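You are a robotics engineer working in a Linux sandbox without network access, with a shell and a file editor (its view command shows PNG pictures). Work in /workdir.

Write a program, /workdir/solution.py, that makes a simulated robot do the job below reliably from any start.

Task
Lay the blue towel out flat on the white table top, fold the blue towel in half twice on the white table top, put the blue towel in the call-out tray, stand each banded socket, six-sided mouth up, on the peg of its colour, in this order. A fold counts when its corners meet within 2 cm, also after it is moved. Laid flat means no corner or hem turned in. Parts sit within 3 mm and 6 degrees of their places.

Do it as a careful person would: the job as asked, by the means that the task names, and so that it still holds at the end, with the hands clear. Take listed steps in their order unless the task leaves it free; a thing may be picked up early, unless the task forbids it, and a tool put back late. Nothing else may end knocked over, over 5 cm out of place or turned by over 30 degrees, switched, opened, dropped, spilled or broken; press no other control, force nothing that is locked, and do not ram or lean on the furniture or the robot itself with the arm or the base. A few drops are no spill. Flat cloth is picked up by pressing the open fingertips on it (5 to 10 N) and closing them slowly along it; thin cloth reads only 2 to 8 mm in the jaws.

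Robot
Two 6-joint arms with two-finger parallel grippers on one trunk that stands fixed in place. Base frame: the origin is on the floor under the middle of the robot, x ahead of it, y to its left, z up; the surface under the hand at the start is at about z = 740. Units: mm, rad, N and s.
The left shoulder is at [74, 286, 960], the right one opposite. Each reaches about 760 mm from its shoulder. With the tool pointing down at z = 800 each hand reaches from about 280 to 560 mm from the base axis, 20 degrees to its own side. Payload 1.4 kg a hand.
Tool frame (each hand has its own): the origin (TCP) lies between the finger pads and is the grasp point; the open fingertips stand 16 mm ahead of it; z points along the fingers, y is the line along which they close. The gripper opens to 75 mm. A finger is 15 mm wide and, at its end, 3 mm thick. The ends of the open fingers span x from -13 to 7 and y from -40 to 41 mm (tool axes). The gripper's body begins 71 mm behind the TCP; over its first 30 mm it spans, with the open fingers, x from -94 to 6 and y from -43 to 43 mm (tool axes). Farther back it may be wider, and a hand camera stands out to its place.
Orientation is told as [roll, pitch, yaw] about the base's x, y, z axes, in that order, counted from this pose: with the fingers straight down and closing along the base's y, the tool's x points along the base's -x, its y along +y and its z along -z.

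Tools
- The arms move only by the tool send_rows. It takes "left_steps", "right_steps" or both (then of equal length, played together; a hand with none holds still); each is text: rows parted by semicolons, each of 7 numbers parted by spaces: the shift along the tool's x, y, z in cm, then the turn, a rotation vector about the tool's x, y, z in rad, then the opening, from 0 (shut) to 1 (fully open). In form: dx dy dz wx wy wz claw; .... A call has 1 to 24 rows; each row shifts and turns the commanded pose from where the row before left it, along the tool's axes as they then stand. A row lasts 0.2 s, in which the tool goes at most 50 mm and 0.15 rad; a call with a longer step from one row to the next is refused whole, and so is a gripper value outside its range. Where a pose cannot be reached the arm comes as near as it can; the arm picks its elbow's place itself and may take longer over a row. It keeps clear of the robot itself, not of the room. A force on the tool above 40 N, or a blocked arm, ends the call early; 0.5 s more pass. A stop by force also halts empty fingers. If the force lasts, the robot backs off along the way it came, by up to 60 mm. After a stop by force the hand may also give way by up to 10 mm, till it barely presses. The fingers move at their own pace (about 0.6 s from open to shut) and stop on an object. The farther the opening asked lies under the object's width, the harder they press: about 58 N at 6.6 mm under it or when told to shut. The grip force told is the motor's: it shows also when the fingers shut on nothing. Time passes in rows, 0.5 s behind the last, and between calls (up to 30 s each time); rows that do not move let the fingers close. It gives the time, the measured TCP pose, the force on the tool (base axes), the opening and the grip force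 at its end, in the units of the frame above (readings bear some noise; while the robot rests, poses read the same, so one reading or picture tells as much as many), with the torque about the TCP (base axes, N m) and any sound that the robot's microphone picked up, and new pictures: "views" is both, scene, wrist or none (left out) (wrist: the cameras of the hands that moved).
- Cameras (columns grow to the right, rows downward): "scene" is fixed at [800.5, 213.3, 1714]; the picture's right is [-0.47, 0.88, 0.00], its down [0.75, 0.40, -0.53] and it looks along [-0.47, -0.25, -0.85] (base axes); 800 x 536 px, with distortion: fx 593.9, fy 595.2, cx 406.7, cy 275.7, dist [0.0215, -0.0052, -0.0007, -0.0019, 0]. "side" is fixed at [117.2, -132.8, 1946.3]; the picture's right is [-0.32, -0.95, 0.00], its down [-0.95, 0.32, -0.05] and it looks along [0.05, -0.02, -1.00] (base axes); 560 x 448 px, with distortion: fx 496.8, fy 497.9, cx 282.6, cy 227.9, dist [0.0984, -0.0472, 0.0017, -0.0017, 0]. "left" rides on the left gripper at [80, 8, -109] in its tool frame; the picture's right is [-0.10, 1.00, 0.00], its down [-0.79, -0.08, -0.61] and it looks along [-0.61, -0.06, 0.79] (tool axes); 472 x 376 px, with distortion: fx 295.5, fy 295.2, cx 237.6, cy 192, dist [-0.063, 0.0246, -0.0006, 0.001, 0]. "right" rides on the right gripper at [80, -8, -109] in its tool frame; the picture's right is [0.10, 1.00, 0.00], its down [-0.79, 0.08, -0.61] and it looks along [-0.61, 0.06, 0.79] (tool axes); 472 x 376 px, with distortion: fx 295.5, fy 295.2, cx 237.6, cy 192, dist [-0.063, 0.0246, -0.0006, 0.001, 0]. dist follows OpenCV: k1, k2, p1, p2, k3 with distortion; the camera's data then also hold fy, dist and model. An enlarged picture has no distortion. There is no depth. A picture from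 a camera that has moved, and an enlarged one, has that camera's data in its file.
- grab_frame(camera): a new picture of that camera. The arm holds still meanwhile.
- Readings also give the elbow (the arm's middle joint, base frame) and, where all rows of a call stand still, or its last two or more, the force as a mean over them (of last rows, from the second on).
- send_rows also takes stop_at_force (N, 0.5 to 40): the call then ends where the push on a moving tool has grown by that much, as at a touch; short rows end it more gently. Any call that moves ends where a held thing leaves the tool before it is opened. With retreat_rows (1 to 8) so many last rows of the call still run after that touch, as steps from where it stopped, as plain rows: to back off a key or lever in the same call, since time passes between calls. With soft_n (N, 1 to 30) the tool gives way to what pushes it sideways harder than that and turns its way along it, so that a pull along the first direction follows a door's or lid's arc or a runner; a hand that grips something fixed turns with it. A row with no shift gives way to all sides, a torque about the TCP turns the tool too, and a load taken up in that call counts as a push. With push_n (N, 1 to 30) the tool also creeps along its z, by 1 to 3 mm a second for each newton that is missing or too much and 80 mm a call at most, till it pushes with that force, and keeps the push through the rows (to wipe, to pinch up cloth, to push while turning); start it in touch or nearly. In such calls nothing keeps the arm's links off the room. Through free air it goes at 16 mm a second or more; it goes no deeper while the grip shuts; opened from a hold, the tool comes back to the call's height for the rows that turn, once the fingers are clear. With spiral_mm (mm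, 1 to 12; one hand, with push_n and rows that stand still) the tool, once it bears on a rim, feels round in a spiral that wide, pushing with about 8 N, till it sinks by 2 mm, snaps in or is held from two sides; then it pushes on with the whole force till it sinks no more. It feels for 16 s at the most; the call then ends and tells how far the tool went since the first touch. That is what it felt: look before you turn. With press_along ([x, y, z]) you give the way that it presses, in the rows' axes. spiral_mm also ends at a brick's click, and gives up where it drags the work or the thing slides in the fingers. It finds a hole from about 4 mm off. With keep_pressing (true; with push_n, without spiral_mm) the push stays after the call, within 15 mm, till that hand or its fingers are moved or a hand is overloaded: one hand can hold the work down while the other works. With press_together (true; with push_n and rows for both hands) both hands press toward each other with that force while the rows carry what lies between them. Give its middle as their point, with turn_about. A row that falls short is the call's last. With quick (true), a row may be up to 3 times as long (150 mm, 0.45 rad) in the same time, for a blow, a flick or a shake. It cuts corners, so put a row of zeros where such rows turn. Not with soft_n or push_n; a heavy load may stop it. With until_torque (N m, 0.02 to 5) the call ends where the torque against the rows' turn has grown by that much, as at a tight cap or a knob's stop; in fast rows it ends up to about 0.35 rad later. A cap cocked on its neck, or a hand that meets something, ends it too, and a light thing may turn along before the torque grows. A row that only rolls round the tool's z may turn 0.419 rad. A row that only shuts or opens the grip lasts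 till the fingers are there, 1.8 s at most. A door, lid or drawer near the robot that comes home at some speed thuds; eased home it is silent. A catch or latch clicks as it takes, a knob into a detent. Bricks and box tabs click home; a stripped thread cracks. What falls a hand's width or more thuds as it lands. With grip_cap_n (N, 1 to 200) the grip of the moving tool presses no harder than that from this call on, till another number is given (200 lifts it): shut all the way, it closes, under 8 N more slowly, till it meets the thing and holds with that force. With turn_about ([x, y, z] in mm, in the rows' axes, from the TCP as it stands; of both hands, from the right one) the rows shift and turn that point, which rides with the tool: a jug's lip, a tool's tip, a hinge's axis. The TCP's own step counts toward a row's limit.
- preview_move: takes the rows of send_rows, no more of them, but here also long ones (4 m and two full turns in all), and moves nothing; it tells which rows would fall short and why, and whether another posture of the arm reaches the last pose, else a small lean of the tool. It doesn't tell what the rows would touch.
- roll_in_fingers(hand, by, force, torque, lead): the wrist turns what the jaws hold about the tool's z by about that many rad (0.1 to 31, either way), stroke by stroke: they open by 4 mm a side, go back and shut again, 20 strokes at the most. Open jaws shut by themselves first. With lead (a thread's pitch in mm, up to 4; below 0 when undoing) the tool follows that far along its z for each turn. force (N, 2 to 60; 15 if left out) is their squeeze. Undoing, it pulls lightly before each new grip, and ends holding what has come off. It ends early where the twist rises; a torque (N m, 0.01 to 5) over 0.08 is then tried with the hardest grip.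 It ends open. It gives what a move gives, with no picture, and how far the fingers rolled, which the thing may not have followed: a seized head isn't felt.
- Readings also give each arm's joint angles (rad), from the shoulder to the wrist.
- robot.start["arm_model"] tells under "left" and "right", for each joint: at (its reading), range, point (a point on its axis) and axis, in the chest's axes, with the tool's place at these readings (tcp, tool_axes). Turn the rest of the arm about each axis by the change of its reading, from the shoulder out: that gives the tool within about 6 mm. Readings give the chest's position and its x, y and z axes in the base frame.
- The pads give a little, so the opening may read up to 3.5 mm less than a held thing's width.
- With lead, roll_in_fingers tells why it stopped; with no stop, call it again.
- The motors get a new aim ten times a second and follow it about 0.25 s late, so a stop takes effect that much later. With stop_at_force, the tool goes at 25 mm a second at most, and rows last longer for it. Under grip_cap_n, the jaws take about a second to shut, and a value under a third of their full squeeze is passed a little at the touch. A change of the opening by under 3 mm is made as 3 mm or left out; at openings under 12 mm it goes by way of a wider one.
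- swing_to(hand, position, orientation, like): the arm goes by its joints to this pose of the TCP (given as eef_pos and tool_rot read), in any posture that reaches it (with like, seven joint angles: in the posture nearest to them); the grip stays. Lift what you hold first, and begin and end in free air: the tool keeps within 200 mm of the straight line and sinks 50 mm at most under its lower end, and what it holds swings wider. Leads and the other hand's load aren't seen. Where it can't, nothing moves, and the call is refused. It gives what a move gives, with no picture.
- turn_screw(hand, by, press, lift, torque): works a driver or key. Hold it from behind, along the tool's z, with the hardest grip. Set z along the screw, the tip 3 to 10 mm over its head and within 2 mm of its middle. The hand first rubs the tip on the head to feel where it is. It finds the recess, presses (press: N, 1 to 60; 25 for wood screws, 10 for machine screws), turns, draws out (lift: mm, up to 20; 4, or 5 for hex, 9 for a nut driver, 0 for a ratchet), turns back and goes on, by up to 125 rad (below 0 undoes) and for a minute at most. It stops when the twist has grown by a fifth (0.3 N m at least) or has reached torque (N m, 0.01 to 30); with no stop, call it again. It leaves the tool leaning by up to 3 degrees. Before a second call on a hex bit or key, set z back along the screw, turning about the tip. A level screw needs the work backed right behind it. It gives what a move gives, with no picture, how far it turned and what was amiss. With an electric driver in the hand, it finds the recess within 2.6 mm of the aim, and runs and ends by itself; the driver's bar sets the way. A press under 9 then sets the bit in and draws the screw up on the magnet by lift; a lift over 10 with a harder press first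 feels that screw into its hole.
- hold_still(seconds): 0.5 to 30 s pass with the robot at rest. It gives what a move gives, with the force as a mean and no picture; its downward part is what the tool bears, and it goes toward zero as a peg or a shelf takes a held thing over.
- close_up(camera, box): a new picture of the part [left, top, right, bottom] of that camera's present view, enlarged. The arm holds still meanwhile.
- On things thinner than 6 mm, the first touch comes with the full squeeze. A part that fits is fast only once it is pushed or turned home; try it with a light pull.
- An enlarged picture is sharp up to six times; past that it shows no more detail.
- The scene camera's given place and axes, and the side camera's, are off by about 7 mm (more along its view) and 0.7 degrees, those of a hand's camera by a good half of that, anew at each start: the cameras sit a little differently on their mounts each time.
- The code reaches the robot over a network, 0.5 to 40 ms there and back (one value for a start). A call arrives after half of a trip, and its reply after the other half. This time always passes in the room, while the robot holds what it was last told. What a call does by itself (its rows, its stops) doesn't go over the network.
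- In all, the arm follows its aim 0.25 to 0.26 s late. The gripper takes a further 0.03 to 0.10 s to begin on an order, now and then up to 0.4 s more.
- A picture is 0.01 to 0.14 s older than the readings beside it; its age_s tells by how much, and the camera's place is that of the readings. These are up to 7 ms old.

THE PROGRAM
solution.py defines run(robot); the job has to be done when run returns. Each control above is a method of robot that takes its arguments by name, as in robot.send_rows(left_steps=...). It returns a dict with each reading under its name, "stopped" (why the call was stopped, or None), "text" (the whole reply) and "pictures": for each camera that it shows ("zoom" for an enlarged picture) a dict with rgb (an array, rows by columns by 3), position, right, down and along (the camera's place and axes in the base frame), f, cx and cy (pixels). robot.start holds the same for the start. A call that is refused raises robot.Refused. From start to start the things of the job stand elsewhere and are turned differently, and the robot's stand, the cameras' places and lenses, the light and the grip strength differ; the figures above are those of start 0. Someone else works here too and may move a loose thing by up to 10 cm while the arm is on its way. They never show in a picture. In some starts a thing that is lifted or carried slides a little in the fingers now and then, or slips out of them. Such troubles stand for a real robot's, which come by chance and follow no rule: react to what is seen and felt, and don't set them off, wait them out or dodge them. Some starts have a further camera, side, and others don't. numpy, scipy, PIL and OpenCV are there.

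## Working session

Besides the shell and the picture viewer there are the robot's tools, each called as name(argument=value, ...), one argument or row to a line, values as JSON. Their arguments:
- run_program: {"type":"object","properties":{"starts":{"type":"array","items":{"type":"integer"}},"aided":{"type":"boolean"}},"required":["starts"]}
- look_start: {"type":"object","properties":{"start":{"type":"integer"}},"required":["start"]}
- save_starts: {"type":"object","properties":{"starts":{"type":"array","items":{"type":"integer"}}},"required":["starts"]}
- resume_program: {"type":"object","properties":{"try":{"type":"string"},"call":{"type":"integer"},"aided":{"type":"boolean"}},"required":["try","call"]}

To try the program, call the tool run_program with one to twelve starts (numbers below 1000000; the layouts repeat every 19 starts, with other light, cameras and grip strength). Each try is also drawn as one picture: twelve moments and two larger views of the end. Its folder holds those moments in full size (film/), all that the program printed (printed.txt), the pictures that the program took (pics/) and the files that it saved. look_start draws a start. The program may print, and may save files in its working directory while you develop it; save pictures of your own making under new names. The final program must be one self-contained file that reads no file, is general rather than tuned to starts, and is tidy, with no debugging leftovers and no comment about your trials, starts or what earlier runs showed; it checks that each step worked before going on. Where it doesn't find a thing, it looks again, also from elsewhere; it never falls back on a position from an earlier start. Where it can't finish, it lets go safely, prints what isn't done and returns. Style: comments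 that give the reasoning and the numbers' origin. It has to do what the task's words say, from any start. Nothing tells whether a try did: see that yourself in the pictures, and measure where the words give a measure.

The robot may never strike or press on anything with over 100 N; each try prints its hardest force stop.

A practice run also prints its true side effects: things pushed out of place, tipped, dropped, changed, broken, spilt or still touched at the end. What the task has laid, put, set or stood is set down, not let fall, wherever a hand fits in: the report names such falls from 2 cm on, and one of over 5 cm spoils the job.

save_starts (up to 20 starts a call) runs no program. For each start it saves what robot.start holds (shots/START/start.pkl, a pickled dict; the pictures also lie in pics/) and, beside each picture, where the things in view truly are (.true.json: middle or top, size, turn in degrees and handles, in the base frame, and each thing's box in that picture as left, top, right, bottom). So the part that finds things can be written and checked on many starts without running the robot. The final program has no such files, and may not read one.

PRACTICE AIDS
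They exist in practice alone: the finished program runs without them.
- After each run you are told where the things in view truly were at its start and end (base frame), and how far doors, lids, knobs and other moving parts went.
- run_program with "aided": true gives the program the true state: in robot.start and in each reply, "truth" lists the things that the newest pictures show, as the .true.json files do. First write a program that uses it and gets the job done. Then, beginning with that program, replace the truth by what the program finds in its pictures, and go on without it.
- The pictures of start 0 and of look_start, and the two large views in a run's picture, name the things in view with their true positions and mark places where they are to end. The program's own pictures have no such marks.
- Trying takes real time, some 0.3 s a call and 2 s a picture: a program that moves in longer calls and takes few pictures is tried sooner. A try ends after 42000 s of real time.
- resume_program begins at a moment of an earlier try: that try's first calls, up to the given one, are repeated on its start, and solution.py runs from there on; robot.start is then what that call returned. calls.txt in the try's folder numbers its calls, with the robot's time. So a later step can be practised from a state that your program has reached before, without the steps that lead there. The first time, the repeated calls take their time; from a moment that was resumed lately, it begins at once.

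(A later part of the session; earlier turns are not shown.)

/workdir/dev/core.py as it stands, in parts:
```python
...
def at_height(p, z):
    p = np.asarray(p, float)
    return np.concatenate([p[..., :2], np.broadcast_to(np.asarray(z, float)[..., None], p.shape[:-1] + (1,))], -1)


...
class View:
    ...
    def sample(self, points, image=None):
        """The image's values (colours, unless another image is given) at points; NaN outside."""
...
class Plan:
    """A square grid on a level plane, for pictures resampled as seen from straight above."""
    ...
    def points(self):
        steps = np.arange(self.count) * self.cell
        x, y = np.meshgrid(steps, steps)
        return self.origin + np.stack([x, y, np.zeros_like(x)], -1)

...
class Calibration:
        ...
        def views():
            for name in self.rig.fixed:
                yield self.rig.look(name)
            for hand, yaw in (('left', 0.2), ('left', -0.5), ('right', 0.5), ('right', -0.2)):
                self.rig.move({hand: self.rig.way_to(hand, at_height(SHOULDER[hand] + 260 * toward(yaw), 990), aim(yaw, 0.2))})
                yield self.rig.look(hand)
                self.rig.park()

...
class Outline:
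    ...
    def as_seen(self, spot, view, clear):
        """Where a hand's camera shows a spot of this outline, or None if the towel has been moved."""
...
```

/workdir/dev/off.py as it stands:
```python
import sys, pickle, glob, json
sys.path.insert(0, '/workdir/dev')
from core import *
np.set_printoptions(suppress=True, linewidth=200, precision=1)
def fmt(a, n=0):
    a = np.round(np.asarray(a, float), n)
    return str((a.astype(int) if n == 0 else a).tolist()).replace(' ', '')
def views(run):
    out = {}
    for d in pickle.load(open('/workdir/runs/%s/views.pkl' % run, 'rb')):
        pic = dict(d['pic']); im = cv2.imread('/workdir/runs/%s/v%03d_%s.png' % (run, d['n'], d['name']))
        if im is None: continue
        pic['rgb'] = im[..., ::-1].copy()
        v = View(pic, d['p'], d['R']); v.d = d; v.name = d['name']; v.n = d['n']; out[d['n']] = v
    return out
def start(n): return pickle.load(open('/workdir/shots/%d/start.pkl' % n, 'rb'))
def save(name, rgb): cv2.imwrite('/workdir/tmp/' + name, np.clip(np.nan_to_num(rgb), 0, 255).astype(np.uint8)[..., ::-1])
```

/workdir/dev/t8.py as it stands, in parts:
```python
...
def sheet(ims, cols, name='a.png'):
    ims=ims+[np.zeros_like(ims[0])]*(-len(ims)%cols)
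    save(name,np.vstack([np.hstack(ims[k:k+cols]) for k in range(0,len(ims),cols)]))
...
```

run_program(
  starts=[3,5,7,11,12,14,17,18],
  aided=true,
)

```text
start 3: the program ran to its end; ended at 569 s after 281 calls; force stops 0; side effects: none; picture: runs/051_start3/film.png
truly, at the start (base frame, mm): blue towel middle [349.0, -270.0, 767.0], its own corners [[464.0, -217.0, 744.0], [346.0, -264.0, 741.0], [215.0, -301.0, 746.0], [365.0, -208.0, 744.0]], 19% lying open; white table top top [304.0, -474.0, 740.0], turned 45.0 degrees; call-out tray top [678.0, -70.0, 744.0], turned -135.0 degrees; red banded socket middle [345.0, 3.0, 755.0], turned -80.0 degrees; blue banded socket middle [443.0, -1.0, 755.0], turned 161.0 degrees; green banded socket middle [470.0, 32.0, 755.0], turned 156.0 degrees; yellow banded socket middle [523.0, 68.0, 755.0], turned 75.0 degrees; purple banded socket middle [385.0, 51.0, 755.0], turned 124.0 degrees; orange banded socket middle [580.0, 205.0, 755.0], turned -145.0 degrees; white banded socket middle [621.0, 240.0, 755.0], turned -111.0 degrees; black banded socket middle [549.0, 114.0, 755.0], turned -153.0 degrees; pink banded socket middle [533.0, 174.0, 755.0], turned -161.0 degrees
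truly, at the end (base frame, mm): blue towel middle [285.0, -259.0, 752.0], its own corners [[296.0, -433.0, 744.0], [418.0, -164.0, 749.0], [280.0, -282.0, 746.0], [288.0, -227.0, 742.0]], 37% lying open; white table top top [304.0, -474.0, 740.0], turned 45.0 degrees; call-out tray top [678.0, -70.0, 744.0], turned -135.0 degrees; red banded socket middle [345.0, 3.0, 755.0], turned -80.0 degrees; blue banded socket middle [443.0, -1.0, 755.0], turned 161.0 degrees; green banded socket middle [470.0, 32.0, 755.0], turned 156.0 degrees; yellow banded socket middle [523.0, 68.0, 755.0], turned 75.0 degrees; purple banded socket middle [385.0, 51.0, 755.0], turned 124.0 degrees; orange banded socket middle [580.0, 205.0, 755.0], turned -145.0 degrees; white banded socket middle [621.0, 240.0, 755.0], turned -111.0 degrees; black banded socket middle [549.0, 114.0, 755.0], turned -153.0 degrees; pink banded socket middle [533.0, 174.0, 755.0], turned -161.0 degrees; folded orange t-shirt middle [-190.0, -785.0, 769.0], turned -134.0 degrees; folded orange t-shirt middle [-174.0, -793.0, 749.0], turned -136.0 degrees
time

start 5: the program ran to its end; ended at 603 s after 309 calls; force stops 0; side effects: none; picture: runs/051_start5/film.png
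truly, at the start (base frame, mm): blue towel middle [336.0, -342.0, 767.0], its own corners [[467.0, -307.0, 747.0], [353.0, -331.0, 741.0], [210.0, -360.0, 741.0], [279.0, -274.0, 741.0]], 17% lying open; white table top top [304.0, -545.0, 740.0], turned 45.0 degrees; call-out tray top [678.0, -141.0, 744.0], turned -135.0 degrees; red banded socket middle [553.0, 61.0, 755.0], turned -154.0 degrees; blue banded socket middle [471.0, -11.0, 755.0], turned -113.0 degrees; green banded socket middle [590.0, 155.0, 755.0], turned 116.0 degrees; yellow banded socket middle [518.0, 34.0, 755.0], turned -24.0 degrees; purple banded socket middle [450.0, 35.0, 755.0], turned 6.0 degrees; orange banded socket middle [547.0, 113.0, 755.0], turned 176.0 degrees; white banded socket middle [410.0, -40.0, 755.0], turned 108.0 degrees; black banded socket middle [384.0, -80.0, 755.0], turned -65.0 degrees; pink banded socket middle [602.0, 74.0, 755.0], turned -143.0 degrees; call-out tray middle [654.0, -117.0, 754.0], turned -135.0 degrees
truly, at the end (base frame, mm): blue towel middle [299.0, -361.0, 758.0], its own corners [[281.0, -338.0, 761.0], [382.0, -348.0, 750.0], [305.0, -246.0, 741.0], [341.0, -362.0, 741.0]], 18% lying open; white table top top [304.0, -545.0, 740.0], turned 45.0 degrees; call-out tray top [678.0, -141.0, 744.0], turned -135.0 degrees; red banded socket middle [553.0, 61.0, 755.0], turned -154.0 degrees; blue banded socket middle [471.0, -11.0, 755.0], turned -113.0 degrees; green banded socket middle [590.0, 155.0, 755.0], turned 116.0 degrees; yellow banded socket middle [518.0, 34.0, 755.0], turned -24.0 degrees; purple banded socket middle [450.0, 35.0, 755.0], turned 6.0 degrees; orange banded socket middle [547.0, 113.0, 755.0], turned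 176.0 degrees; white banded socket middle [410.0, -40.0, 755.0], turned 108.0 degrees; black banded socket middle [384.0, -80.0, 755.0], turned -65.0 degrees; pink banded socket middle [602.0, 74.0, 755.0], turned -143.0 degrees; folded orange t-shirt middle [-190.0, -855.0, 769.0], turned -134.0 degrees; folded orange t-shirt middle [-174.0, -864.0, 749.0], turned -136.0 degrees
time

start 7: the program ran to its end; ended at 533 s after 257 calls; force stops 0; side effects: none; picture: runs/051_start7/film.png
truly, at the start (base frame, mm): blue towel middle [397.0, -260.0, 768.0], its own corners [[517.0, -193.0, 741.0], [432.0, -250.0, 741.0], [251.0, -316.0, 741.0], [350.0, -186.0, 741.0]], 20% lying open; white table top top [304.0, -474.0, 740.0], turned 45.0 degrees; call-out tray top [678.0, -70.0, 744.0], turned -135.0 degrees; red banded socket middle [430.0, 8.0, 755.0], turned -157.0 degrees; blue banded socket middle [424.0, -40.0, 755.0], turned -175.0 degrees; green banded socket middle [297.0, -60.0, 755.0], turned 97.0 degrees; yellow banded socket middle [515.0, 65.0, 755.0], turned 95.0 degrees; purple banded socket middle [566.0, 163.0, 755.0], turned -68.0 degrees; orange banded socket middle [576.0, 218.0, 755.0], turned 37.0 degrees; white banded socket middle [487.0, 116.0, 755.0], turned -174.0 degrees; black banded socket middle [262.0, -85.0, 755.0], turned -33.0 degrees; pink banded socket middle [656.0, 210.0, 755.0], turned -67.0 degrees
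truly, at the end (base frame, mm): blue towel middle [433.0, -432.0, 753.0], its own corners [[345.0, -544.0, 743.0], [403.0, -653.0, 761.0], [359.0, -357.0, 744.0], [403.0, -188.0, 750.0]], 35% lying open; white table top top [304.0, -474.0, 740.0], turned 45.0 degrees; call-out tray top [678.0, -70.0, 744.0], turned -135.0 degrees; red banded socket middle [430.0, 8.0, 755.0], turned -157.0 degrees; blue banded socket middle [424.0, -40.0, 755.0], turned -175.0 degrees; green banded socket middle [297.0, -60.0, 755.0], turned 97.0 degrees; yellow banded socket middle [515.0, 65.0, 755.0], turned 95.0 degrees; purple banded socket middle [566.0, 163.0, 755.0], turned -68.0 degrees; orange banded socket middle [576.0, 218.0, 755.0], turned 37.0 degrees; white banded socket middle [487.0, 116.0, 755.0], turned -174.0 degrees; black banded socket middle [262.0, -85.0, 755.0], turned -33.0 degrees; pink banded socket middle [656.0, 210.0, 755.0], turned -67.0 degrees; folded orange t-shirt middle [-190.0, -785.0, 769.0], turned -134.0 degrees; folded orange t-shirt middle [-174.0, -793.0, 749.0], turned -136.0 degrees
time

start 11: the program ran to its end; ended at 534 s after 269 calls; force stops 0; side effects: none; picture: runs/051_start11/film.png
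truly, at the start (base frame, mm): blue towel middle [380.0, 81.0, 762.0], its own corners [[442.0, 212.0, 750.0], [391.0, 98.0, 741.0], [326.0, -54.0, 742.0], [319.0, 144.0, 741.0]], 26% lying open; white table top top [500.0, -170.0, 740.0], turned 90.0 degrees; call-out tray top [479.0, 380.0, 744.0], turned -90.0 degrees; red banded socket middle [186.0, 226.0, 755.0], turned 98.0 degrees; blue banded socket middle [188.0, 301.0, 755.0], turned -37.0 degrees; green banded socket middle [267.0, 415.0, 755.0], turned -116.0 degrees; yellow banded socket middle [253.0, 507.0, 755.0], turned -16.0 degrees; purple banded socket middle [233.0, 207.0, 755.0], turned -58.0 degrees; orange banded socket middle [184.0, 567.0, 755.0], turned -99.0 degrees; white banded socket middle [208.0, 497.0, 755.0], turned -42.0 degrees; black banded socket middle [271.0, 333.0, 755.0], turned -57.0 degrees; pink banded socket middle [261.0, 458.0, 755.0], turned -102.0 degrees; call-out tray middle [445.0, 380.0, 754.0], turned -90.0 degrees
truly, at the end (base frame, mm): blue towel middle [419.0, -222.0, 745.0], its own corners [[408.0, 9.0, 741.0], [287.0, -39.0, 758.0], [365.0, -461.0, 741.0], [443.0, -383.0, 742.0]], 59% lying open; white table top top [500.0, -170.0, 740.0], turned 90.0 degrees; call-out tray top [479.0, 380.0, 744.0], turned -90.0 degrees; red banded socket middle [186.0, 226.0, 755.0], turned 98.0 degrees; blue banded socket middle [188.0, 301.0, 755.0], turned -37.0 degrees; green banded socket middle [267.0, 415.0, 755.0], turned -116.0 degrees; yellow banded socket middle [253.0, 507.0, 755.0], turned -16.0 degrees; purple banded socket middle [233.0, 207.0, 755.0], turned -58.0 degrees; orange banded socket middle [184.0, 567.0, 755.0], turned -99.0 degrees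; white banded socket middle [208.0, 497.0, 755.0], turned -42.0 degrees; black banded socket middle [271.0, 333.0, 755.0], turned -57.0 degrees; pink banded socket middle [261.0, 458.0, 755.0], turned -102.0 degrees; guide plate middle [276.0, 725.0, 748.0], turned -90.0 degrees; folded orange t-shirt middle [371.0, -739.0, 769.0], turned -89.0 degrees; folded orange t-shirt middle [388.0, -734.0, 749.0], turned -91.0 degrees
time

start 12: the program ran to its end; ended at 530 s after 265 calls; force stops 0; side effects: none; picture: runs/051_start12/film.png
truly, at the start (base frame, mm): blue towel middle [446.0, -2.0, 765.0], its own corners [[441.0, 145.0, 741.0], [458.0, 29.0, 741.0], [435.0, -140.0, 743.0], [379.0, 11.0, 741.0]], 20% lying open; white table top top [500.0, -170.0, 740.0], turned 90.0 degrees; call-out tray top [479.0, 380.0, 744.0], turned -90.0 degrees; red banded socket middle [198.0, 245.0, 755.0], turned -116.0 degrees; blue banded socket middle [268.0, 368.0, 755.0], turned 98.0 degrees; green banded socket middle [260.0, 501.0, 755.0], turned -94.0 degrees; yellow banded socket middle [227.0, 341.0, 755.0], turned -7.0 degrees; purple banded socket middle [256.0, 294.0, 755.0], turned -161.0 degrees; orange banded socket middle [275.0, 412.0, 755.0], turned 100.0 degrees; white banded socket middle [226.0, 136.0, 755.0], turned -1.0 degrees; black banded socket middle [210.0, 528.0, 755.0], turned 87.0 degrees; pink banded socket middle [220.0, 445.0, 755.0], turned -68.0 degrees; call-out tray middle [445.0, 380.0, 754.0], turned -90.0 degrees
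truly, at the end (base frame, mm): blue towel middle [292.0, -254.0, 744.0], its own corners [[145.0, -460.0, 739.0], [419.0, -447.0, 757.0], [414.0, -28.0, 741.0], [248.0, -54.0, 741.0]], 84% lying open; white table top top [500.0, -170.0, 740.0], turned 90.0 degrees; call-out tray top [479.0, 380.0, 744.0], turned -90.0 degrees; red banded socket middle [198.0, 245.0, 755.0], turned -116.0 degrees; blue banded socket middle [268.0, 368.0, 755.0], turned 98.0 degrees; green banded socket middle [260.0, 501.0, 755.0], turned -94.0 degrees; yellow banded socket middle [227.0, 341.0, 755.0], turned -7.0 degrees; purple banded socket middle [256.0, 294.0, 755.0], turned -161.0 degrees; orange banded socket middle [275.0, 412.0, 755.0], turned 100.0 degrees; white banded socket middle [226.0, 136.0, 755.0], turned -1.0 degrees; black banded socket middle [210.0, 528.0, 755.0], turned 87.0 degrees; pink banded socket middle [220.0, 445.0, 755.0], turned -68.0 degrees; guide plate middle [276.0, 725.0, 748.0], turned -90.0 degrees; rocker arm middle [254.0, 803.0, 745.0], turned -90.0 degrees; rocker arm middle [254.0, 855.0, 745.0], turned -90.0 degrees; folded orange t-shirt middle [371.0, -739.0, 769.0], turned -89.0 degrees
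time

start 14: the program ran to its end; ended at 546 s after 269 calls; force stops 0; side effects: none; picture: runs/051_start14/film.png
truly, at the start (base frame, mm): blue towel middle [379.0, 70.0, 763.0], its own corners [[417.0, 207.0, 741.0], [406.0, 109.0, 741.0], [339.0, -52.0, 744.0], [296.0, 69.0, 741.0]], 22% lying open; white table top top [500.0, -170.0, 740.0], turned 90.0 degrees; call-out tray top [479.0, 380.0, 744.0], turned -90.0 degrees; red banded socket middle [282.0, 381.0, 755.0], turned -83.0 degrees; blue banded socket middle [236.0, 185.0, 755.0], turned 115.0 degrees; green banded socket middle [286.0, 451.0, 755.0], turned 117.0 degrees; yellow banded socket middle [260.0, 523.0, 755.0], turned -179.0 degrees; purple banded socket middle [221.0, 355.0, 755.0], turned 144.0 degrees; orange banded socket middle [205.0, 489.0, 755.0], turned 65.0 degrees; white banded socket middle [279.0, 252.0, 755.0], turned 84.0 degrees; black banded socket middle [271.0, 333.0, 755.0], turned -120.0 degrees; pink banded socket middle [202.0, 409.0, 755.0], turned -42.0 degrees; call-out tray middle [445.0, 380.0, 754.0], turned -90.0 degrees
truly, at the end (base frame, mm): blue towel middle [402.0, -215.0, 745.0], its own corners [[413.0, 5.0, 743.0], [287.0, -6.0, 741.0], [312.0, -441.0, 741.0], [369.0, -404.0, 742.0]], 62% lying open; white table top top [500.0, -170.0, 740.0], turned 90.0 degrees; call-out tray top [479.0, 380.0, 744.0], turned -90.0 degrees; red banded socket middle [282.0, 381.0, 755.0], turned -83.0 degrees; blue banded socket middle [236.0, 185.0, 755.0], turned 115.0 degrees; green banded socket middle [286.0, 451.0, 755.0], turned 117.0 degrees; yellow banded socket middle [260.0, 523.0, 755.0], turned -179.0 degrees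; purple banded socket middle [221.0, 355.0, 755.0], turned 144.0 degrees; orange banded socket middle [205.0, 489.0, 755.0], turned 65.0 degrees; white banded socket middle [279.0, 252.0, 755.0], turned 84.0 degrees; black banded socket middle [271.0, 333.0, 755.0], turned -120.0 degrees; pink banded socket middle [202.0, 409.0, 755.0], turned -42.0 degrees; guide plate middle [276.0, 725.0, 748.0], turned -90.0 degrees; rocker arm middle [254.0, 803.0, 745.0], turned -90.0 degrees; rocker arm middle [254.0, 855.0, 745.0], turned -90.0 degrees; folded orange t-shirt middle [371.0, -739.0, 769.0], turned -89.0 degrees
time

start 17: the program crashed; ended at 1374 s after 659 calls; force stops 0; side effects: none; picture: runs/051_start17/film.png
truly, at the start (base frame, mm): blue towel middle [382.0, -293.0, 764.0], its own corners [[462.0, -197.0, 751.0], [392.0, -272.0, 741.0], [321.0, -413.0, 741.0], [302.0, -257.0, 741.0]], 20% lying open; white table top top [500.0, -470.0, 740.0], turned 90.0 degrees; call-out tray top [479.0, 80.0, 744.0], turned -90.0 degrees; red banded socket middle [253.0, 41.0, 755.0], turned -97.0 degrees; blue banded socket middle [278.0, -74.0, 755.0], turned 67.0 degrees; green banded socket middle [230.0, 132.0, 755.0], turned 171.0 degrees; yellow banded socket middle [274.0, -8.0, 755.0], turned 77.0 degrees; purple banded socket middle [225.0, -157.0, 755.0], turned 81.0 degrees; orange banded socket middle [199.0, 216.0, 755.0], turned -63.0 degrees; white banded socket middle [270.0, 86.0, 755.0], turned -98.0 degrees; black banded socket middle [190.0, 113.0, 755.0], turned -104.0 degrees; pink banded socket middle [250.0, 256.0, 755.0], turned -133.0 degrees; call-out tray middle [445.0, 80.0, 754.0], turned -90.0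 degrees
truly, at the end (base frame, mm): blue towel middle [378.0, -361.0, 741.0], its own corners [[530.0, -576.0, 741.0], [237.0, -580.0, 741.0], [224.0, -150.0, 741.0], [517.0, -142.0, 741.0]], 99% lying open; white table top top [500.0, -470.0, 740.0], turned 90.0 degrees; call-out tray top [479.0, 80.0, 744.0], turned -90.0 degrees; red banded socket middle [253.0, 41.0, 755.0], turned -97.0 degrees; blue banded socket middle [278.0, -74.0, 755.0], turned 67.0 degrees; green banded socket middle [230.0, 132.0, 755.0], turned 171.0 degrees; yellow banded socket middle [274.0, -8.0, 755.0], turned 77.0 degrees; purple banded socket middle [213.0, -147.0, 755.0], turned 82.0 degrees; orange banded socket middle [199.0, 216.0, 755.0], turned -63.0 degrees; white banded socket middle [270.0, 86.0, 755.0], turned -98.0 degrees; black banded socket middle [190.0, 113.0, 755.0], turned -104.0 degrees; pink banded socket middle [250.0, 256.0, 755.0], turned -133.0 degrees; call-out tray middle [445.0, 80.0, 754.0], turned -90.0 degrees
93 d03 434 d12 430 d02 525 d13 520
RES fold1 failed
RES flat   t1266 #607 open 0.99 d01 293 d23 293 d03 434 d12 430 d02 525 d13 520
RES fold1 failed
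RES flat   t1280 #614 open 0.99 d01 293 d23 293 d03 434 d12 430 d02 525 d13 520
RES fold1 failed
RES flat   t1295 #621 open 0.99 d01 293 d23 293 d03 434 d12 430 d02 525 d13 520
RES fold1 failed
RES flat   t1309 #628 open 0.99 d01 293 d23 293 d03 434 d12 430 d02 525 d13 520
RES fold1 failed
RES flat   t1323 #635 open 0.99 d01 293 d23 293 d03 434 d12 430 d02 525 d13 520
RES fold1 failed
RES flat   t1338 #642 open 0.99 d01 293 d23 293 d03 434 d12 430 d02 525 d13 520
RES fold1 failed
RES flat   t1352 #649 open 0.99 d01 293 d23 293 d03 434 d12 430 d02 525 d13 520
RES fold1 failed
RES flat   t1366 #656 open 0.99 d01 293 d23 293 d03 434 d12 430 d02 525 d13 520
Traceback (most recent call last):
  File "solution.py", line 1717, in run
    while True: towel_round(t); t.put_down()
                ~~~~~~~~~~~^^^
  File "solution.py", line 1685, in towel_round
    if not t.fold_lengthwise(o): return print('RES fold1 failed', loud=True)
           ~~~~~~~~~~~~~~~~~^^^
  File "solution.py", line 1408, in fold_lengthwise
    if not self.pinch_at(outline, {hand: (spot, aim(heading(along), leans[hand])) for hand, spot in zip(HANDS, spots)}, 100):
           ~~~~~~~~~~~~~^^^^^^^^^^^^^^^^^^^^^^^^^^^^^^^^^^^^^^^^^^^^^^^^^^^^^^^^^^^^^^^^^^^^^^^^^^^^^^^^^^^^^^^^^^^^^^^^^^^^
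  File "solution.py", line 1057, in pinch_at
    spot = view and outline.as_seen(spot, view, lambda points: self.rig.clear_of_fingers(hand, view, points))
                    ~~~~~~~~~~~~~~~^^^^^^^^^^^^^^^^^^^^^^^^^^^^^^^^^^^^^^^^^^^^^^^^^^^^^^^^^^^^^^^^^^^^^^^^^^
  File "solution.py", line 928, in as_seen
    fit = least_squares(misfit, np.zeros(4), loss='soft_l1', x_scale=spread)
ValueError: Residuals are not finite in the initial point.

start 18: the program ran to its end; ended at 662 s after 297 calls; force stops 1, the hardest at 40 N; side effects: none; picture: runs/051_start18/film.png
truly, at the start (base frame, mm): blue towel middle [402.0, 44.0, 766.0], its own corners [[470.0, 172.0, 748.0], [417.0, 75.0, 742.0], [349.0, -57.0, 741.0], [312.0, 34.0, 742.0]], 17% lying open; white table top top [500.0, -170.0, 740.0], turned 90.0 degrees; call-out tray top [479.0, 380.0, 744.0], turned -90.0 degrees; red banded socket middle [213.0, 310.0, 755.0], turned -66.0 degrees; blue banded socket middle [194.0, 202.0, 755.0], turned 137.0 degrees; green banded socket middle [208.0, 358.0, 755.0], turned 32.0 degrees; yellow banded socket middle [263.0, 506.0, 755.0], turned -116.0 degrees; purple banded socket middle [242.0, 582.0, 755.0], turned 47.0 degrees; orange banded socket middle [277.0, 432.0, 755.0], turned -107.0 degrees; white banded socket middle [254.0, 385.0, 755.0], turned -157.0 degrees; black banded socket middle [270.0, 276.0, 755.0], turned -53.0 degrees; pink banded socket middle [215.0, 156.0, 755.0], turned 176.0 degrees; call-out tray middle [445.0, 380.0, 754.0], turned -90.0 degrees
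truly, at the end (base frame, mm): blue towel middle [311.0, -102.0, 746.0], its own corners [[272.0, -71.0, 779.0], [253.0, -148.0, 754.0], [434.0, -279.0, 741.0], [487.0, 13.0, 741.0]], 58% lying open; white table top top [500.0, -170.0, 740.0], turned 90.0 degrees; call-out tray top [479.0, 380.0, 744.0], turned -90.0 degrees; red banded socket middle [213.0, 310.0, 755.0], turned -66.0 degrees; blue banded socket middle [194.0, 202.0, 755.0], turned 137.0 degrees; green banded socket middle [208.0, 358.0, 755.0], turned 32.0 degrees; yellow banded socket middle [263.0, 506.0, 755.0], turned -116.0 degrees; purple banded socket middle [242.0, 582.0, 755.0], turned 47.0 degrees; orange banded socket middle [277.0, 432.0, 755.0], turned -107.0 degrees; white banded socket middle [254.0, 385.0, 755.0], turned -157.0 degrees; black banded socket middle [270.0, 276.0, 755.0], turned -53.0 degrees; pink banded socket middle [215.0, 156.0, 755.0], turned 176.0 degrees; guide plate middle [276.0, 725.0, 748.0], turned -90.0 degrees; folded orange t-shirt middle [371.0, -739.0, 769.0], turned -89.0 degrees; rocker arm middle [254.0, 803.0, 745.0], turned -90.0 degrees; folded orange t-shirt middle [388.0, -734.0, 749.0], turned -91.0 degrees
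time
```

```bash
cd /workdir
for k in 3 5 7 11; do echo == $k; grep -vE '^  #|survey at|flat\?' runs/051_start$k/log.txt | cut -c1-130 | awk '/towel/{print "   ",$3,$NF,$(NF-1);next}{print}' | tr '\n' ';' | sed 's/;    /  /g' | tr ';' '\n' | head -60; done
```

```text
== 3
calibrated at 34
lane [195,-210,742] [1.0,0.05,0.0]
way onto table 1.4000000000000006 [[306,-664,982],[306,-509,912],[306,-354,892],[306,-274,787],[306,-234,758]] [0.2,0.2,0.2,0.5,0.  0.19 '263'] ['99',
lowest [374,-200,1157]  0.11 '198'] ['104',
lowest [419,-238,1169]  0.11 '198'] ['104',
span 253.59081123403047  0.16 '404'] ['163',  0.12 '361'] ['174',
hem end [351,-262,742] dist 126 None
FAILED  0.31 '289'] ['145',
FAILED  0.16 '107'] ['56',
FAILED  0.17 '155'] ['83',
FAILED  0.17 '203'] ['107',
FAILED  0.2 '166'] ['86',
FAILED  0.2 '157'] ['68',
lowest [398,-147,1159]  0.11 '225'] ['132',
span 360.2268264771106  0.13 '377'] ['128',  0.41 '362'] ['123',
hem end [398,-428,742] dist 262 34.0
span 264.35853386540475  0.1 '465'] ['278',  0.32 '351'] ['202',
hem end [363,-142,742] dist 147 None
FAILED  0.37 '295'] ['145',
time
== 5
calibrated at 34
lane [195,-290,742] [1.0,0.1,0.0]
way onto table 2.4500000000000006 [[683,-424,982],[533,-384,912],[384,-344,892],[306,-323,787],[268,-313,758]] [0.7,0.2,0.2,0.5,0.  0.17 '262'] ['110',
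lowest [407,-255,1138]  0.1 '267'] ['126',
span 328.4831655109313  0.13 '352'] ['153',  0.48 '382'] ['164',
hem end [502,-537,742] dist 356 36.76955262170047
span 343.6342557544533  0.13 '453'] ['240',  0.7 '474'] ['233',
near hem [[274,-300,742],[336,-695,742]] 400 True
span 332.05082403500455  0.25 '461'] ['240',  0.7 '423'] ['137',
near hem [[270,-241,742],[327,-646,742]] 410 False
span 371.8428591006563  0.12 '477'] ['228',  0.64 '449'] ['115',
near hem [[305,-273,742],[338,-699,742]] 427 True
span 381.07669106854735  0.37 '469'] ['194',  0.86 '502'] ['287',
near hem [[173,-304,742],[212,-688,742]] 386 False
span 341.20649726905987  0.2 '476'] ['199',  0.53 '432'] ['83',
lowest [342,-286,1056]  0.08 '429'] ['134',
span 413.42290359730225  0.15 '439'] ['218',  0.54 '419'] ['208',
hem end [418,-393,742] dist 200 51.11269837220809
span 199.4236456833855  0.11 '457'] ['277',  0.31 '368'] ['221',
hem end [373,-234,742] dist 148 None
FAILED  0.35 '274'] ['111',
lowest [331,-238,1054]  0.09 '473'] ['192',
span 414.66212087179497  0.18 '489'] ['218',  0.47 '483'] ['210',
hem end [411,-384,742] dist 193 51.240998703626616
span 199.70765511593035  0.12 '429'] ['274',  0.08 '423'] ['135',
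hem end [-89,-610,742] dist 540 72.49827584156743
FAILED  0.18 '128'] ['68',
time
== 7
calibrated at 34
lane [195,-190,742] [1.0,0.0,0.0]
way onto table 1.5000000000000004 [[305,-650,982],[305,-495,912],[305,-340,892],[305,-260,787],[305,-220,758]] [0.2,0.2,0.2,0.5,0.  0.2 '293'] ['104',
lowest [458,-180,1193]  0.11 '199'] ['105',
span 311.60994310899207  0.13 '416'] ['145',  0.49 '369'] ['102',
hem end [465,-438,742] dist 332 36.05551275463989
span 329.75412989350696  0.14 '485'] ['224',  0.51 '448'] ['137',
lowest [334,-210,1071]  0.11 '425'] ['168',
span 443.58504200174895  0.15 '486'] ['219',  0.53 '465'] ['210',
hem end [417,-334,742] dist 224 74.7551166528639
span 183.51689851138593  0.11 '450'] ['266',  0.24 '388'] ['196',
hem end [308,-329,742] dist 146 41.54065922853802
span 411.9002189497585  0.18 '518'] ['159',  0.32 '508'] ['154',
lowest [373,-166,1091]  0.08 '382'] ['88',
span 376.00689725264215  0.18 '444'] ['228',  0.7 '472'] ['232',
hem end [451,-235,742] dist 220 76.40720662234904
span 179.43727895838452  0.63 '430'] ['238',  0.25 '328'] ['178',
hem end [303,-365,742] dist 172 37.20215047547655
span 412.08906306627796  0.21 '458'] ['225',  0.35 '465'] ['175',
time
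== 11
calibrated at 30
lane [195,0,742] [1.0,0.0,0.0]
way onto table 0.20000000000000007 [[416,-445,982],[376,-296,912],[336,-146,892],[315,-69,787],[305,-30,758]] [0.2,0.2,0.2,0.5,0.5  0.26 '290'] ['125',
lowest [360,-126,1032]  0.1 '499'] ['154',
span 466.71068938800437  0.13 '517'] ['264',  0.6 '527'] ['253',
hem end [436,-290,742] dist 343 37.94733192202055
span 353.3678619609807  0.15 '491'] ['227',  0.34 '450'] ['185',
FAILED  0.21 '158'] ['111',
lowest [401,-135,1209]  0.09 '284'] ['116',
span 319.7018650152744  0.15 '349'] ['170',  0.31 '351'] ['183',
hem end [357,-186,742] dist 216 None
FAILED  0.33 '371'] ['185',
lowest [392,-107,1134]  0.1 '347'] ['147',
span 371.4970786543035  0.17 '365'] ['158',  0.39 '350'] ['186',
hem end [390,-252,742] dist 290 36.87817782917155
span 353.2037701484792  0.13 '500'] ['238',  0.59 '451'] ['152',
near hem [[288,-47,742],[315,-443,742]] 396 False
span 374.9640783824917  0.09 '494'] ['226',  0.62 '446'] ['110',
near hem [[279,16,742],[317,-401,742]] 419 True
span 399.4216747318185  0.07 '487'] ['216',  0.94 '526'] ['292',
near hem [[204,14,742],[286,-401,742]] 423 False
span 379.6881010030363  0.18 '471'] ['218',  0.59 '472'] ['131',
time
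```

```bash
cd /workdir && cat dev/sheet.py; grep -vE '^  #' runs/051_start17/log.txt | cut -c1-150 | head -70
```

```text
"""sheet.py run... : top views of every survey (first view), one row per run"""
from t8 import *
import sys
cam=None
args=[a for a in sys.argv[1:] if not a.startswith('-')]
size=int(([a[2:] for a in sys.argv if a.startswith('-s')] or [300])[0]); cols=int(([a[2:] for a in sys.argv if a.startswith('-c')] or [5])[0])
name=([a[2:] for a in sys.argv if a.startswith('-n')] or ['side'])[0]
first=int(([a[2:] for a in sys.argv if a.startswith('-f')] or [29])[0])
ims=[]
for run in args:
    row=[]
    for n,v in views(run).items():
        if v.name==name and n>first and v.d['corners'] is not None:
            im=draw(v,v.d['corners'].mean(0),size=size,half=280); cv2.putText(im,'%s #%d %.2f'%(run[9:],n,v.d['truth']['blue towel']['lies_open']),(2,12),0,0.4,(255,255,0)); row.append(im)
    ims+=row+[np.zeros((size,size,3))]*(-len(row)%cols)
sheet(ims,cols)
calibrated at 31
lane [195,-150,742] [1.0,0.05,0.0]
way onto table 1.3000000000000005 [[438,-159,982],[398,-308,912],[357,-458,892],[337,-535,787],[326,-574,758]] [0.2,0.2,0.2,0.5,0.5]
survey at 33 2
     towel [[458,-192,751],[388,-267,741],[318,-409,741],[298,-253,741]] 0.2 top 814.0 apart ['103', '258']
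flat? short by [334,43,338,48] area 0.185 blunt [21,13,27,8]
lowest [391,-131,1168]
     towel [[403,-228,1384],[475,-266,1274],[377,-137,1217],[315,-192,1299]] 0.12 top 1518.0 apart ['128', '192']
lowest [373,-151,1213]
     towel [[403,-228,1384],[475,-266,1274],[377,-137,1216],[315,-192,1299]] 0.12 top 1518.0 apart ['128', '193']
span 307.56018489031703
     towel [[346,-390,985],[357,-375,822],[322,-124,1131],[342,-336,957]] 0.13 top 1139.0 apart ['142', '400']
survey at 80 2
     towel [[296,-348,741],[486,-413,742],[241,-142,821],[333,-311,741]] 0.46 top 821.0 apart ['184', '374']
hem end [483,-407,742] dist 359 38.2099463490856
span 367.52039245170835
     towel [[359,-551,942],[373,-554,1183],[317,-132,1216],[394,-162,967]] 0.11 top 1232.0 apart ['262', '503']
survey at 100 2
     towel [[309,-560,741],[447,-552,752],[423,-125,746],[291,-136,741]] 0.61 top 759.0 apart ['139', '449']
flat? short by [8,115,1,115] area 0.609 blunt [4,5,2,3]
near hem [[293,-136,742],[310,-554,742]] 419 True
FAILED
survey at 107 2
     towel [[309,-560,741],[447,-552,752],[423,-125,746],[291,-136,741]] 0.61 top 759.0 apart ['139', '449']
flat? short by [7,115,1,115] area 0.609 blunt [4,4,2,3]
near hem [[292,-136,742],[311,-555,742]] 419 False
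FAILED
survey at 114 2
     towel [[309,-560,741],[447,-552,752],[423,-125,746],[291,-136,741]] 0.61 top 759.0 apart ['139', '449']
flat? short by [7,114,0,115] area 0.609 blunt [4,4,3,3]
near hem [[292,-136,742],[310,-554,742]] 418 False
span 389.8283137158009
     towel [[355,-579,1034],[363,-560,814],[335,-134,836],[332,-150,1010]] 0.1 top 1070.0 apart ['221', '488']
survey at 146 2
     towel [[456,-558,743],[323,-557,741],[312,-131,743],[454,-129,743]] 0.62 top 761.0 apart ['142', '451']
flat? short by [3,112,-5,120] area 0.614 blunt [8,3,5,3]
near hem [[312,-132,742],[325,-552,742]] 420 True
span 396.37602894467824
     towel [[365,-581,809],[349,-587,1030],[349,-158,1029],[363,-152,818]] 0.09 top 1070.0 apart ['222', '483']
survey at 173 2
     towel [[528,-570,741],[235,-576,741],[220,-146,741],[513,-137,741]] 0.99 top 747.0 apart ['293', '525']
flat? short by [3,1,2,5] area 0.990 blunt [3,3,3,2]
RES flat   t376 #173 open 0.99 d01 293 d23 293 d03 434 d12 430 d02 525 d13 520
fold1 240 {'left': np.float64(0.6000000000000001), 'right': np.float64(0.1)}
as_seen [-5.662,-3.954,-0.003,-0.02] 150 0.53
RES fold1 failed
survey at 180 2
     towel [[528,-570,741],[235,-576,741],[220,-146,741],[513,-137,741]] 0.99 top 747.0 apart ['293', '525']
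flat? short by [3,1,2,5] area 0.990 blunt [3,4,3,2]
RES flat   t390 #180 open 0.99 d01 293 d23 293 d03 434 d12 430 d02 525 d13 520
fold1 240 {'left': np.float64(0.6000000000000001), 'right': np.float64(0.1)}
as_seen [-5.839,-0.996,0.002,-0.022] 144 0.48
RES fold1 failed
survey at 187 2
     towel [[528,-570,741],[235,-576,741],[220,-146,741],[513,-137,741]] 0.99 top 747.0 apart ['293', '525']
flat? short by [3,1,2,5] area 0.991 blunt [2,4,4,3]
RES flat   t405 #187 open 0.99 d01 293 d23 293 d03 434 d12 430 d02 525 d13 520
fold1 240 {'left': np.float64(0.6000000000000001), 'right': np.float64(0.1)}
as_seen [-5.363,-2.724,0.0,-0.022] 146 0.49
RES fold1 failed
survey at 194 2
     towel [[528,-570,741],[235,-576,741],[220,-146,741],[513,-137,741]] 0.99 top 747.0 apart ['293', '525']
flat? short by [3,1,2,5] area 0.991 blunt [2,4,3,2]
RES flat   t419 #194 open 0.99 d01 293 d23 293 d03 434 d12 430 d02 525 d13 520
fold1 240 {'left': np.float64(0.6000000000000001), 'right': np.float64(0.1)}
as_seen [-6.541,-1.093,0.007,-0.021] 151 0.50
RES fold1 failed
survey at 201 2
     towel [[528,-570,741],[235,-576,741],[220,-146,741],[513,-137,741]] 0.99 top 747.0 apart ['293', '525']
flat? short by [3,1,2,4] area 0.990 blunt [2,4,3,2]
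```

```bash
cd /workdir/dev && cat t8.py | head -30; python3 sheet.py -s200 -c8 051_start3 051_start5 051_start7 051_start11 051_start12 051_start14 2>&1 | tail -3; ls -la ../tmp/*.png | tail -5
```

```text
from off import *
import sys
def draw(v, near, size=380, half=300):
    o=Outline(v,near,450,lambda p:np.zeros(p.shape[:-1],bool))
    if not o.found: return np.zeros((size,size,3))
    pl=Plan(at_height(o.middle,742),half,2*half/(size-1)); im=np.ascontiguousarray(np.nan_to_num(v.sample(pl.points())).astype(np.uint8))
    cv2.polylines(im,[np.int32(pl.cells(o.rim)*8)],True,(255,255,0),1,cv2.LINE_AA,3)
    for c in o.corners():
        q=tuple(np.int32(pl.cells(c.point))); cv2.circle(im,q,int(2+8*c.trust),(255,0,0),1); cv2.putText(im,'%d'%(10*c.trust),(q[0]+6,q[1]-4),0,0.4,(255,255,255))
    if v.d['corners'] is not None:
        for c in v.d['corners']: cv2.drawMarker(im,tuple(np.int32(pl.cells(v.on_level(v.pixels(c),742)))),(0,255,0),cv2.MARKER_TILTED_CROSS,6)
    im=np.ascontiguousarray(np.rot90(im[::-1],1))
    return im
def sheet(ims, cols, name='a.png'):
    ims=ims+[np.zeros_like(ims[0])]*(-len(ims)%cols)
    save(name,np.vstack([np.hstack(ims[k:k+cols]) for k in range(0,len(ims),cols)]))
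if __name__=='__main__':
    ims=[]
    for run in ('010_start2','010_start12','010_start15','013_start15'):
        for n,v in views(run).items():
            if v.name in ('side','scene') and n>29 and v.d['truth']['blue towel']['top_z']<850:
                im=draw(v,v.d['corners'].mean(0),half=260); cv2.putText(im,'%s %d %s'%(run[9:],n,v.name),(2,12),0,0.4,(255,255,0)); ims.append(im)
    sheet(ims[:20],5)
-rw-r--r-- 1 agent agent 2323651 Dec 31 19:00 ../tmp/sc0.png
-rw-r--r-- 1 agent agent 2200318 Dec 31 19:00 ../tmp/sc12.png
-rw-r--r-- 1 agent agent 1661177 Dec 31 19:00 ../tmp/sc16.png
-rw-r--r-- 1 agent agent 2346603 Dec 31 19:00 ../tmp/sc4.png
-rw-r--r-- 1 agent agent 2217757 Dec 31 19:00 ../tmp/sc8.png
```

View /workdir/tmp/a.png

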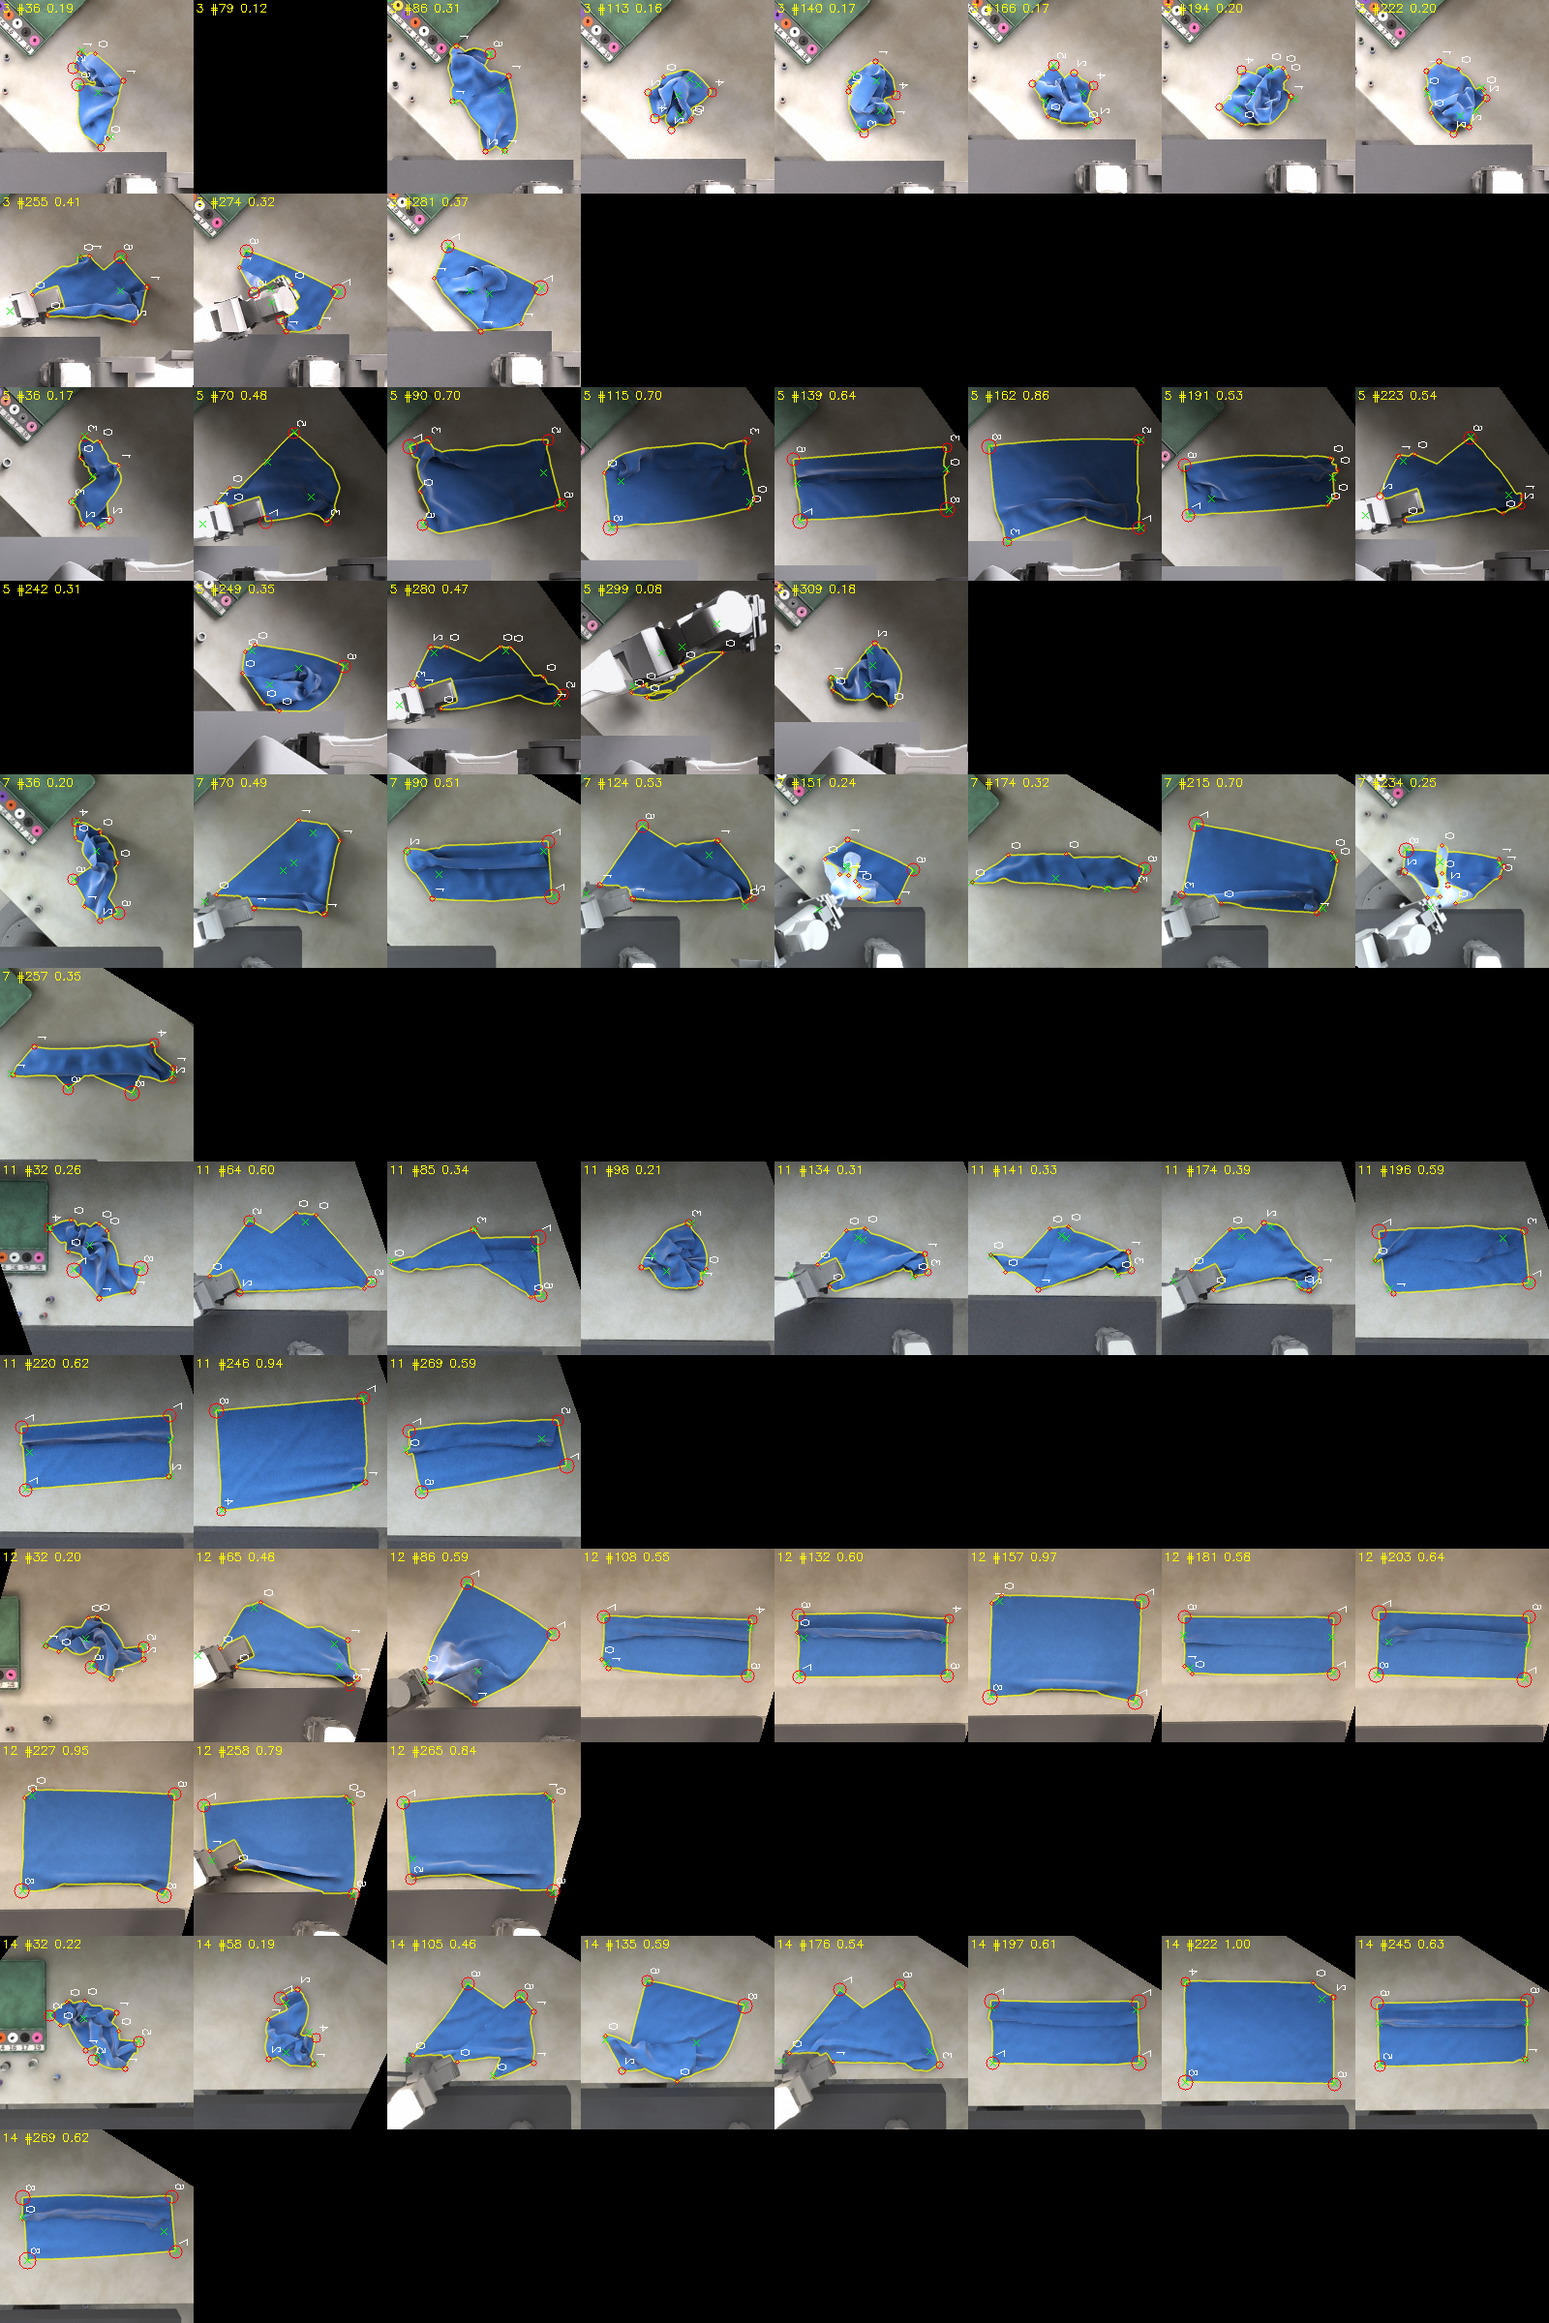

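```bash
cd /workdir/dev && cat > t15.py <<'E'
from t8 import *
ims=[]
for run,n in (('051_start11',64),('051_start14',176),('051_start14',105),('051_start5',280),('051_start7',124),('051_start5',223)):
    V=views(run)
    for m in (n-1,n):
        v=V[m]; c=v.d['corners'].mean(0); pl=Plan(at_height(c+[0,0,0],742),200,1.0); im=np.nan_to_num(v.sample(pl.points()))
        g=np.log(im.mean(-1)+10); g=cv2.GaussianBlur(g,(0,0),1)-cv2.GaussianBlur(g,(0,0),5)
        im=np.repeat((128+g*1500)[...,None],3,-1) if 1 else im
        im=np.ascontiguousarray(np.rot90(np.clip(im,0,255).astype(np.uint8)[::-1],1))[50:350]; cv2.putText(im,'%s %d %s'%(run[9:],m,v.name),(2,12),0,0.4,(255,255,0)); ims.append(im)
sheet(ims,4)
E
python3 t15.py
```

```text
(no output)
```

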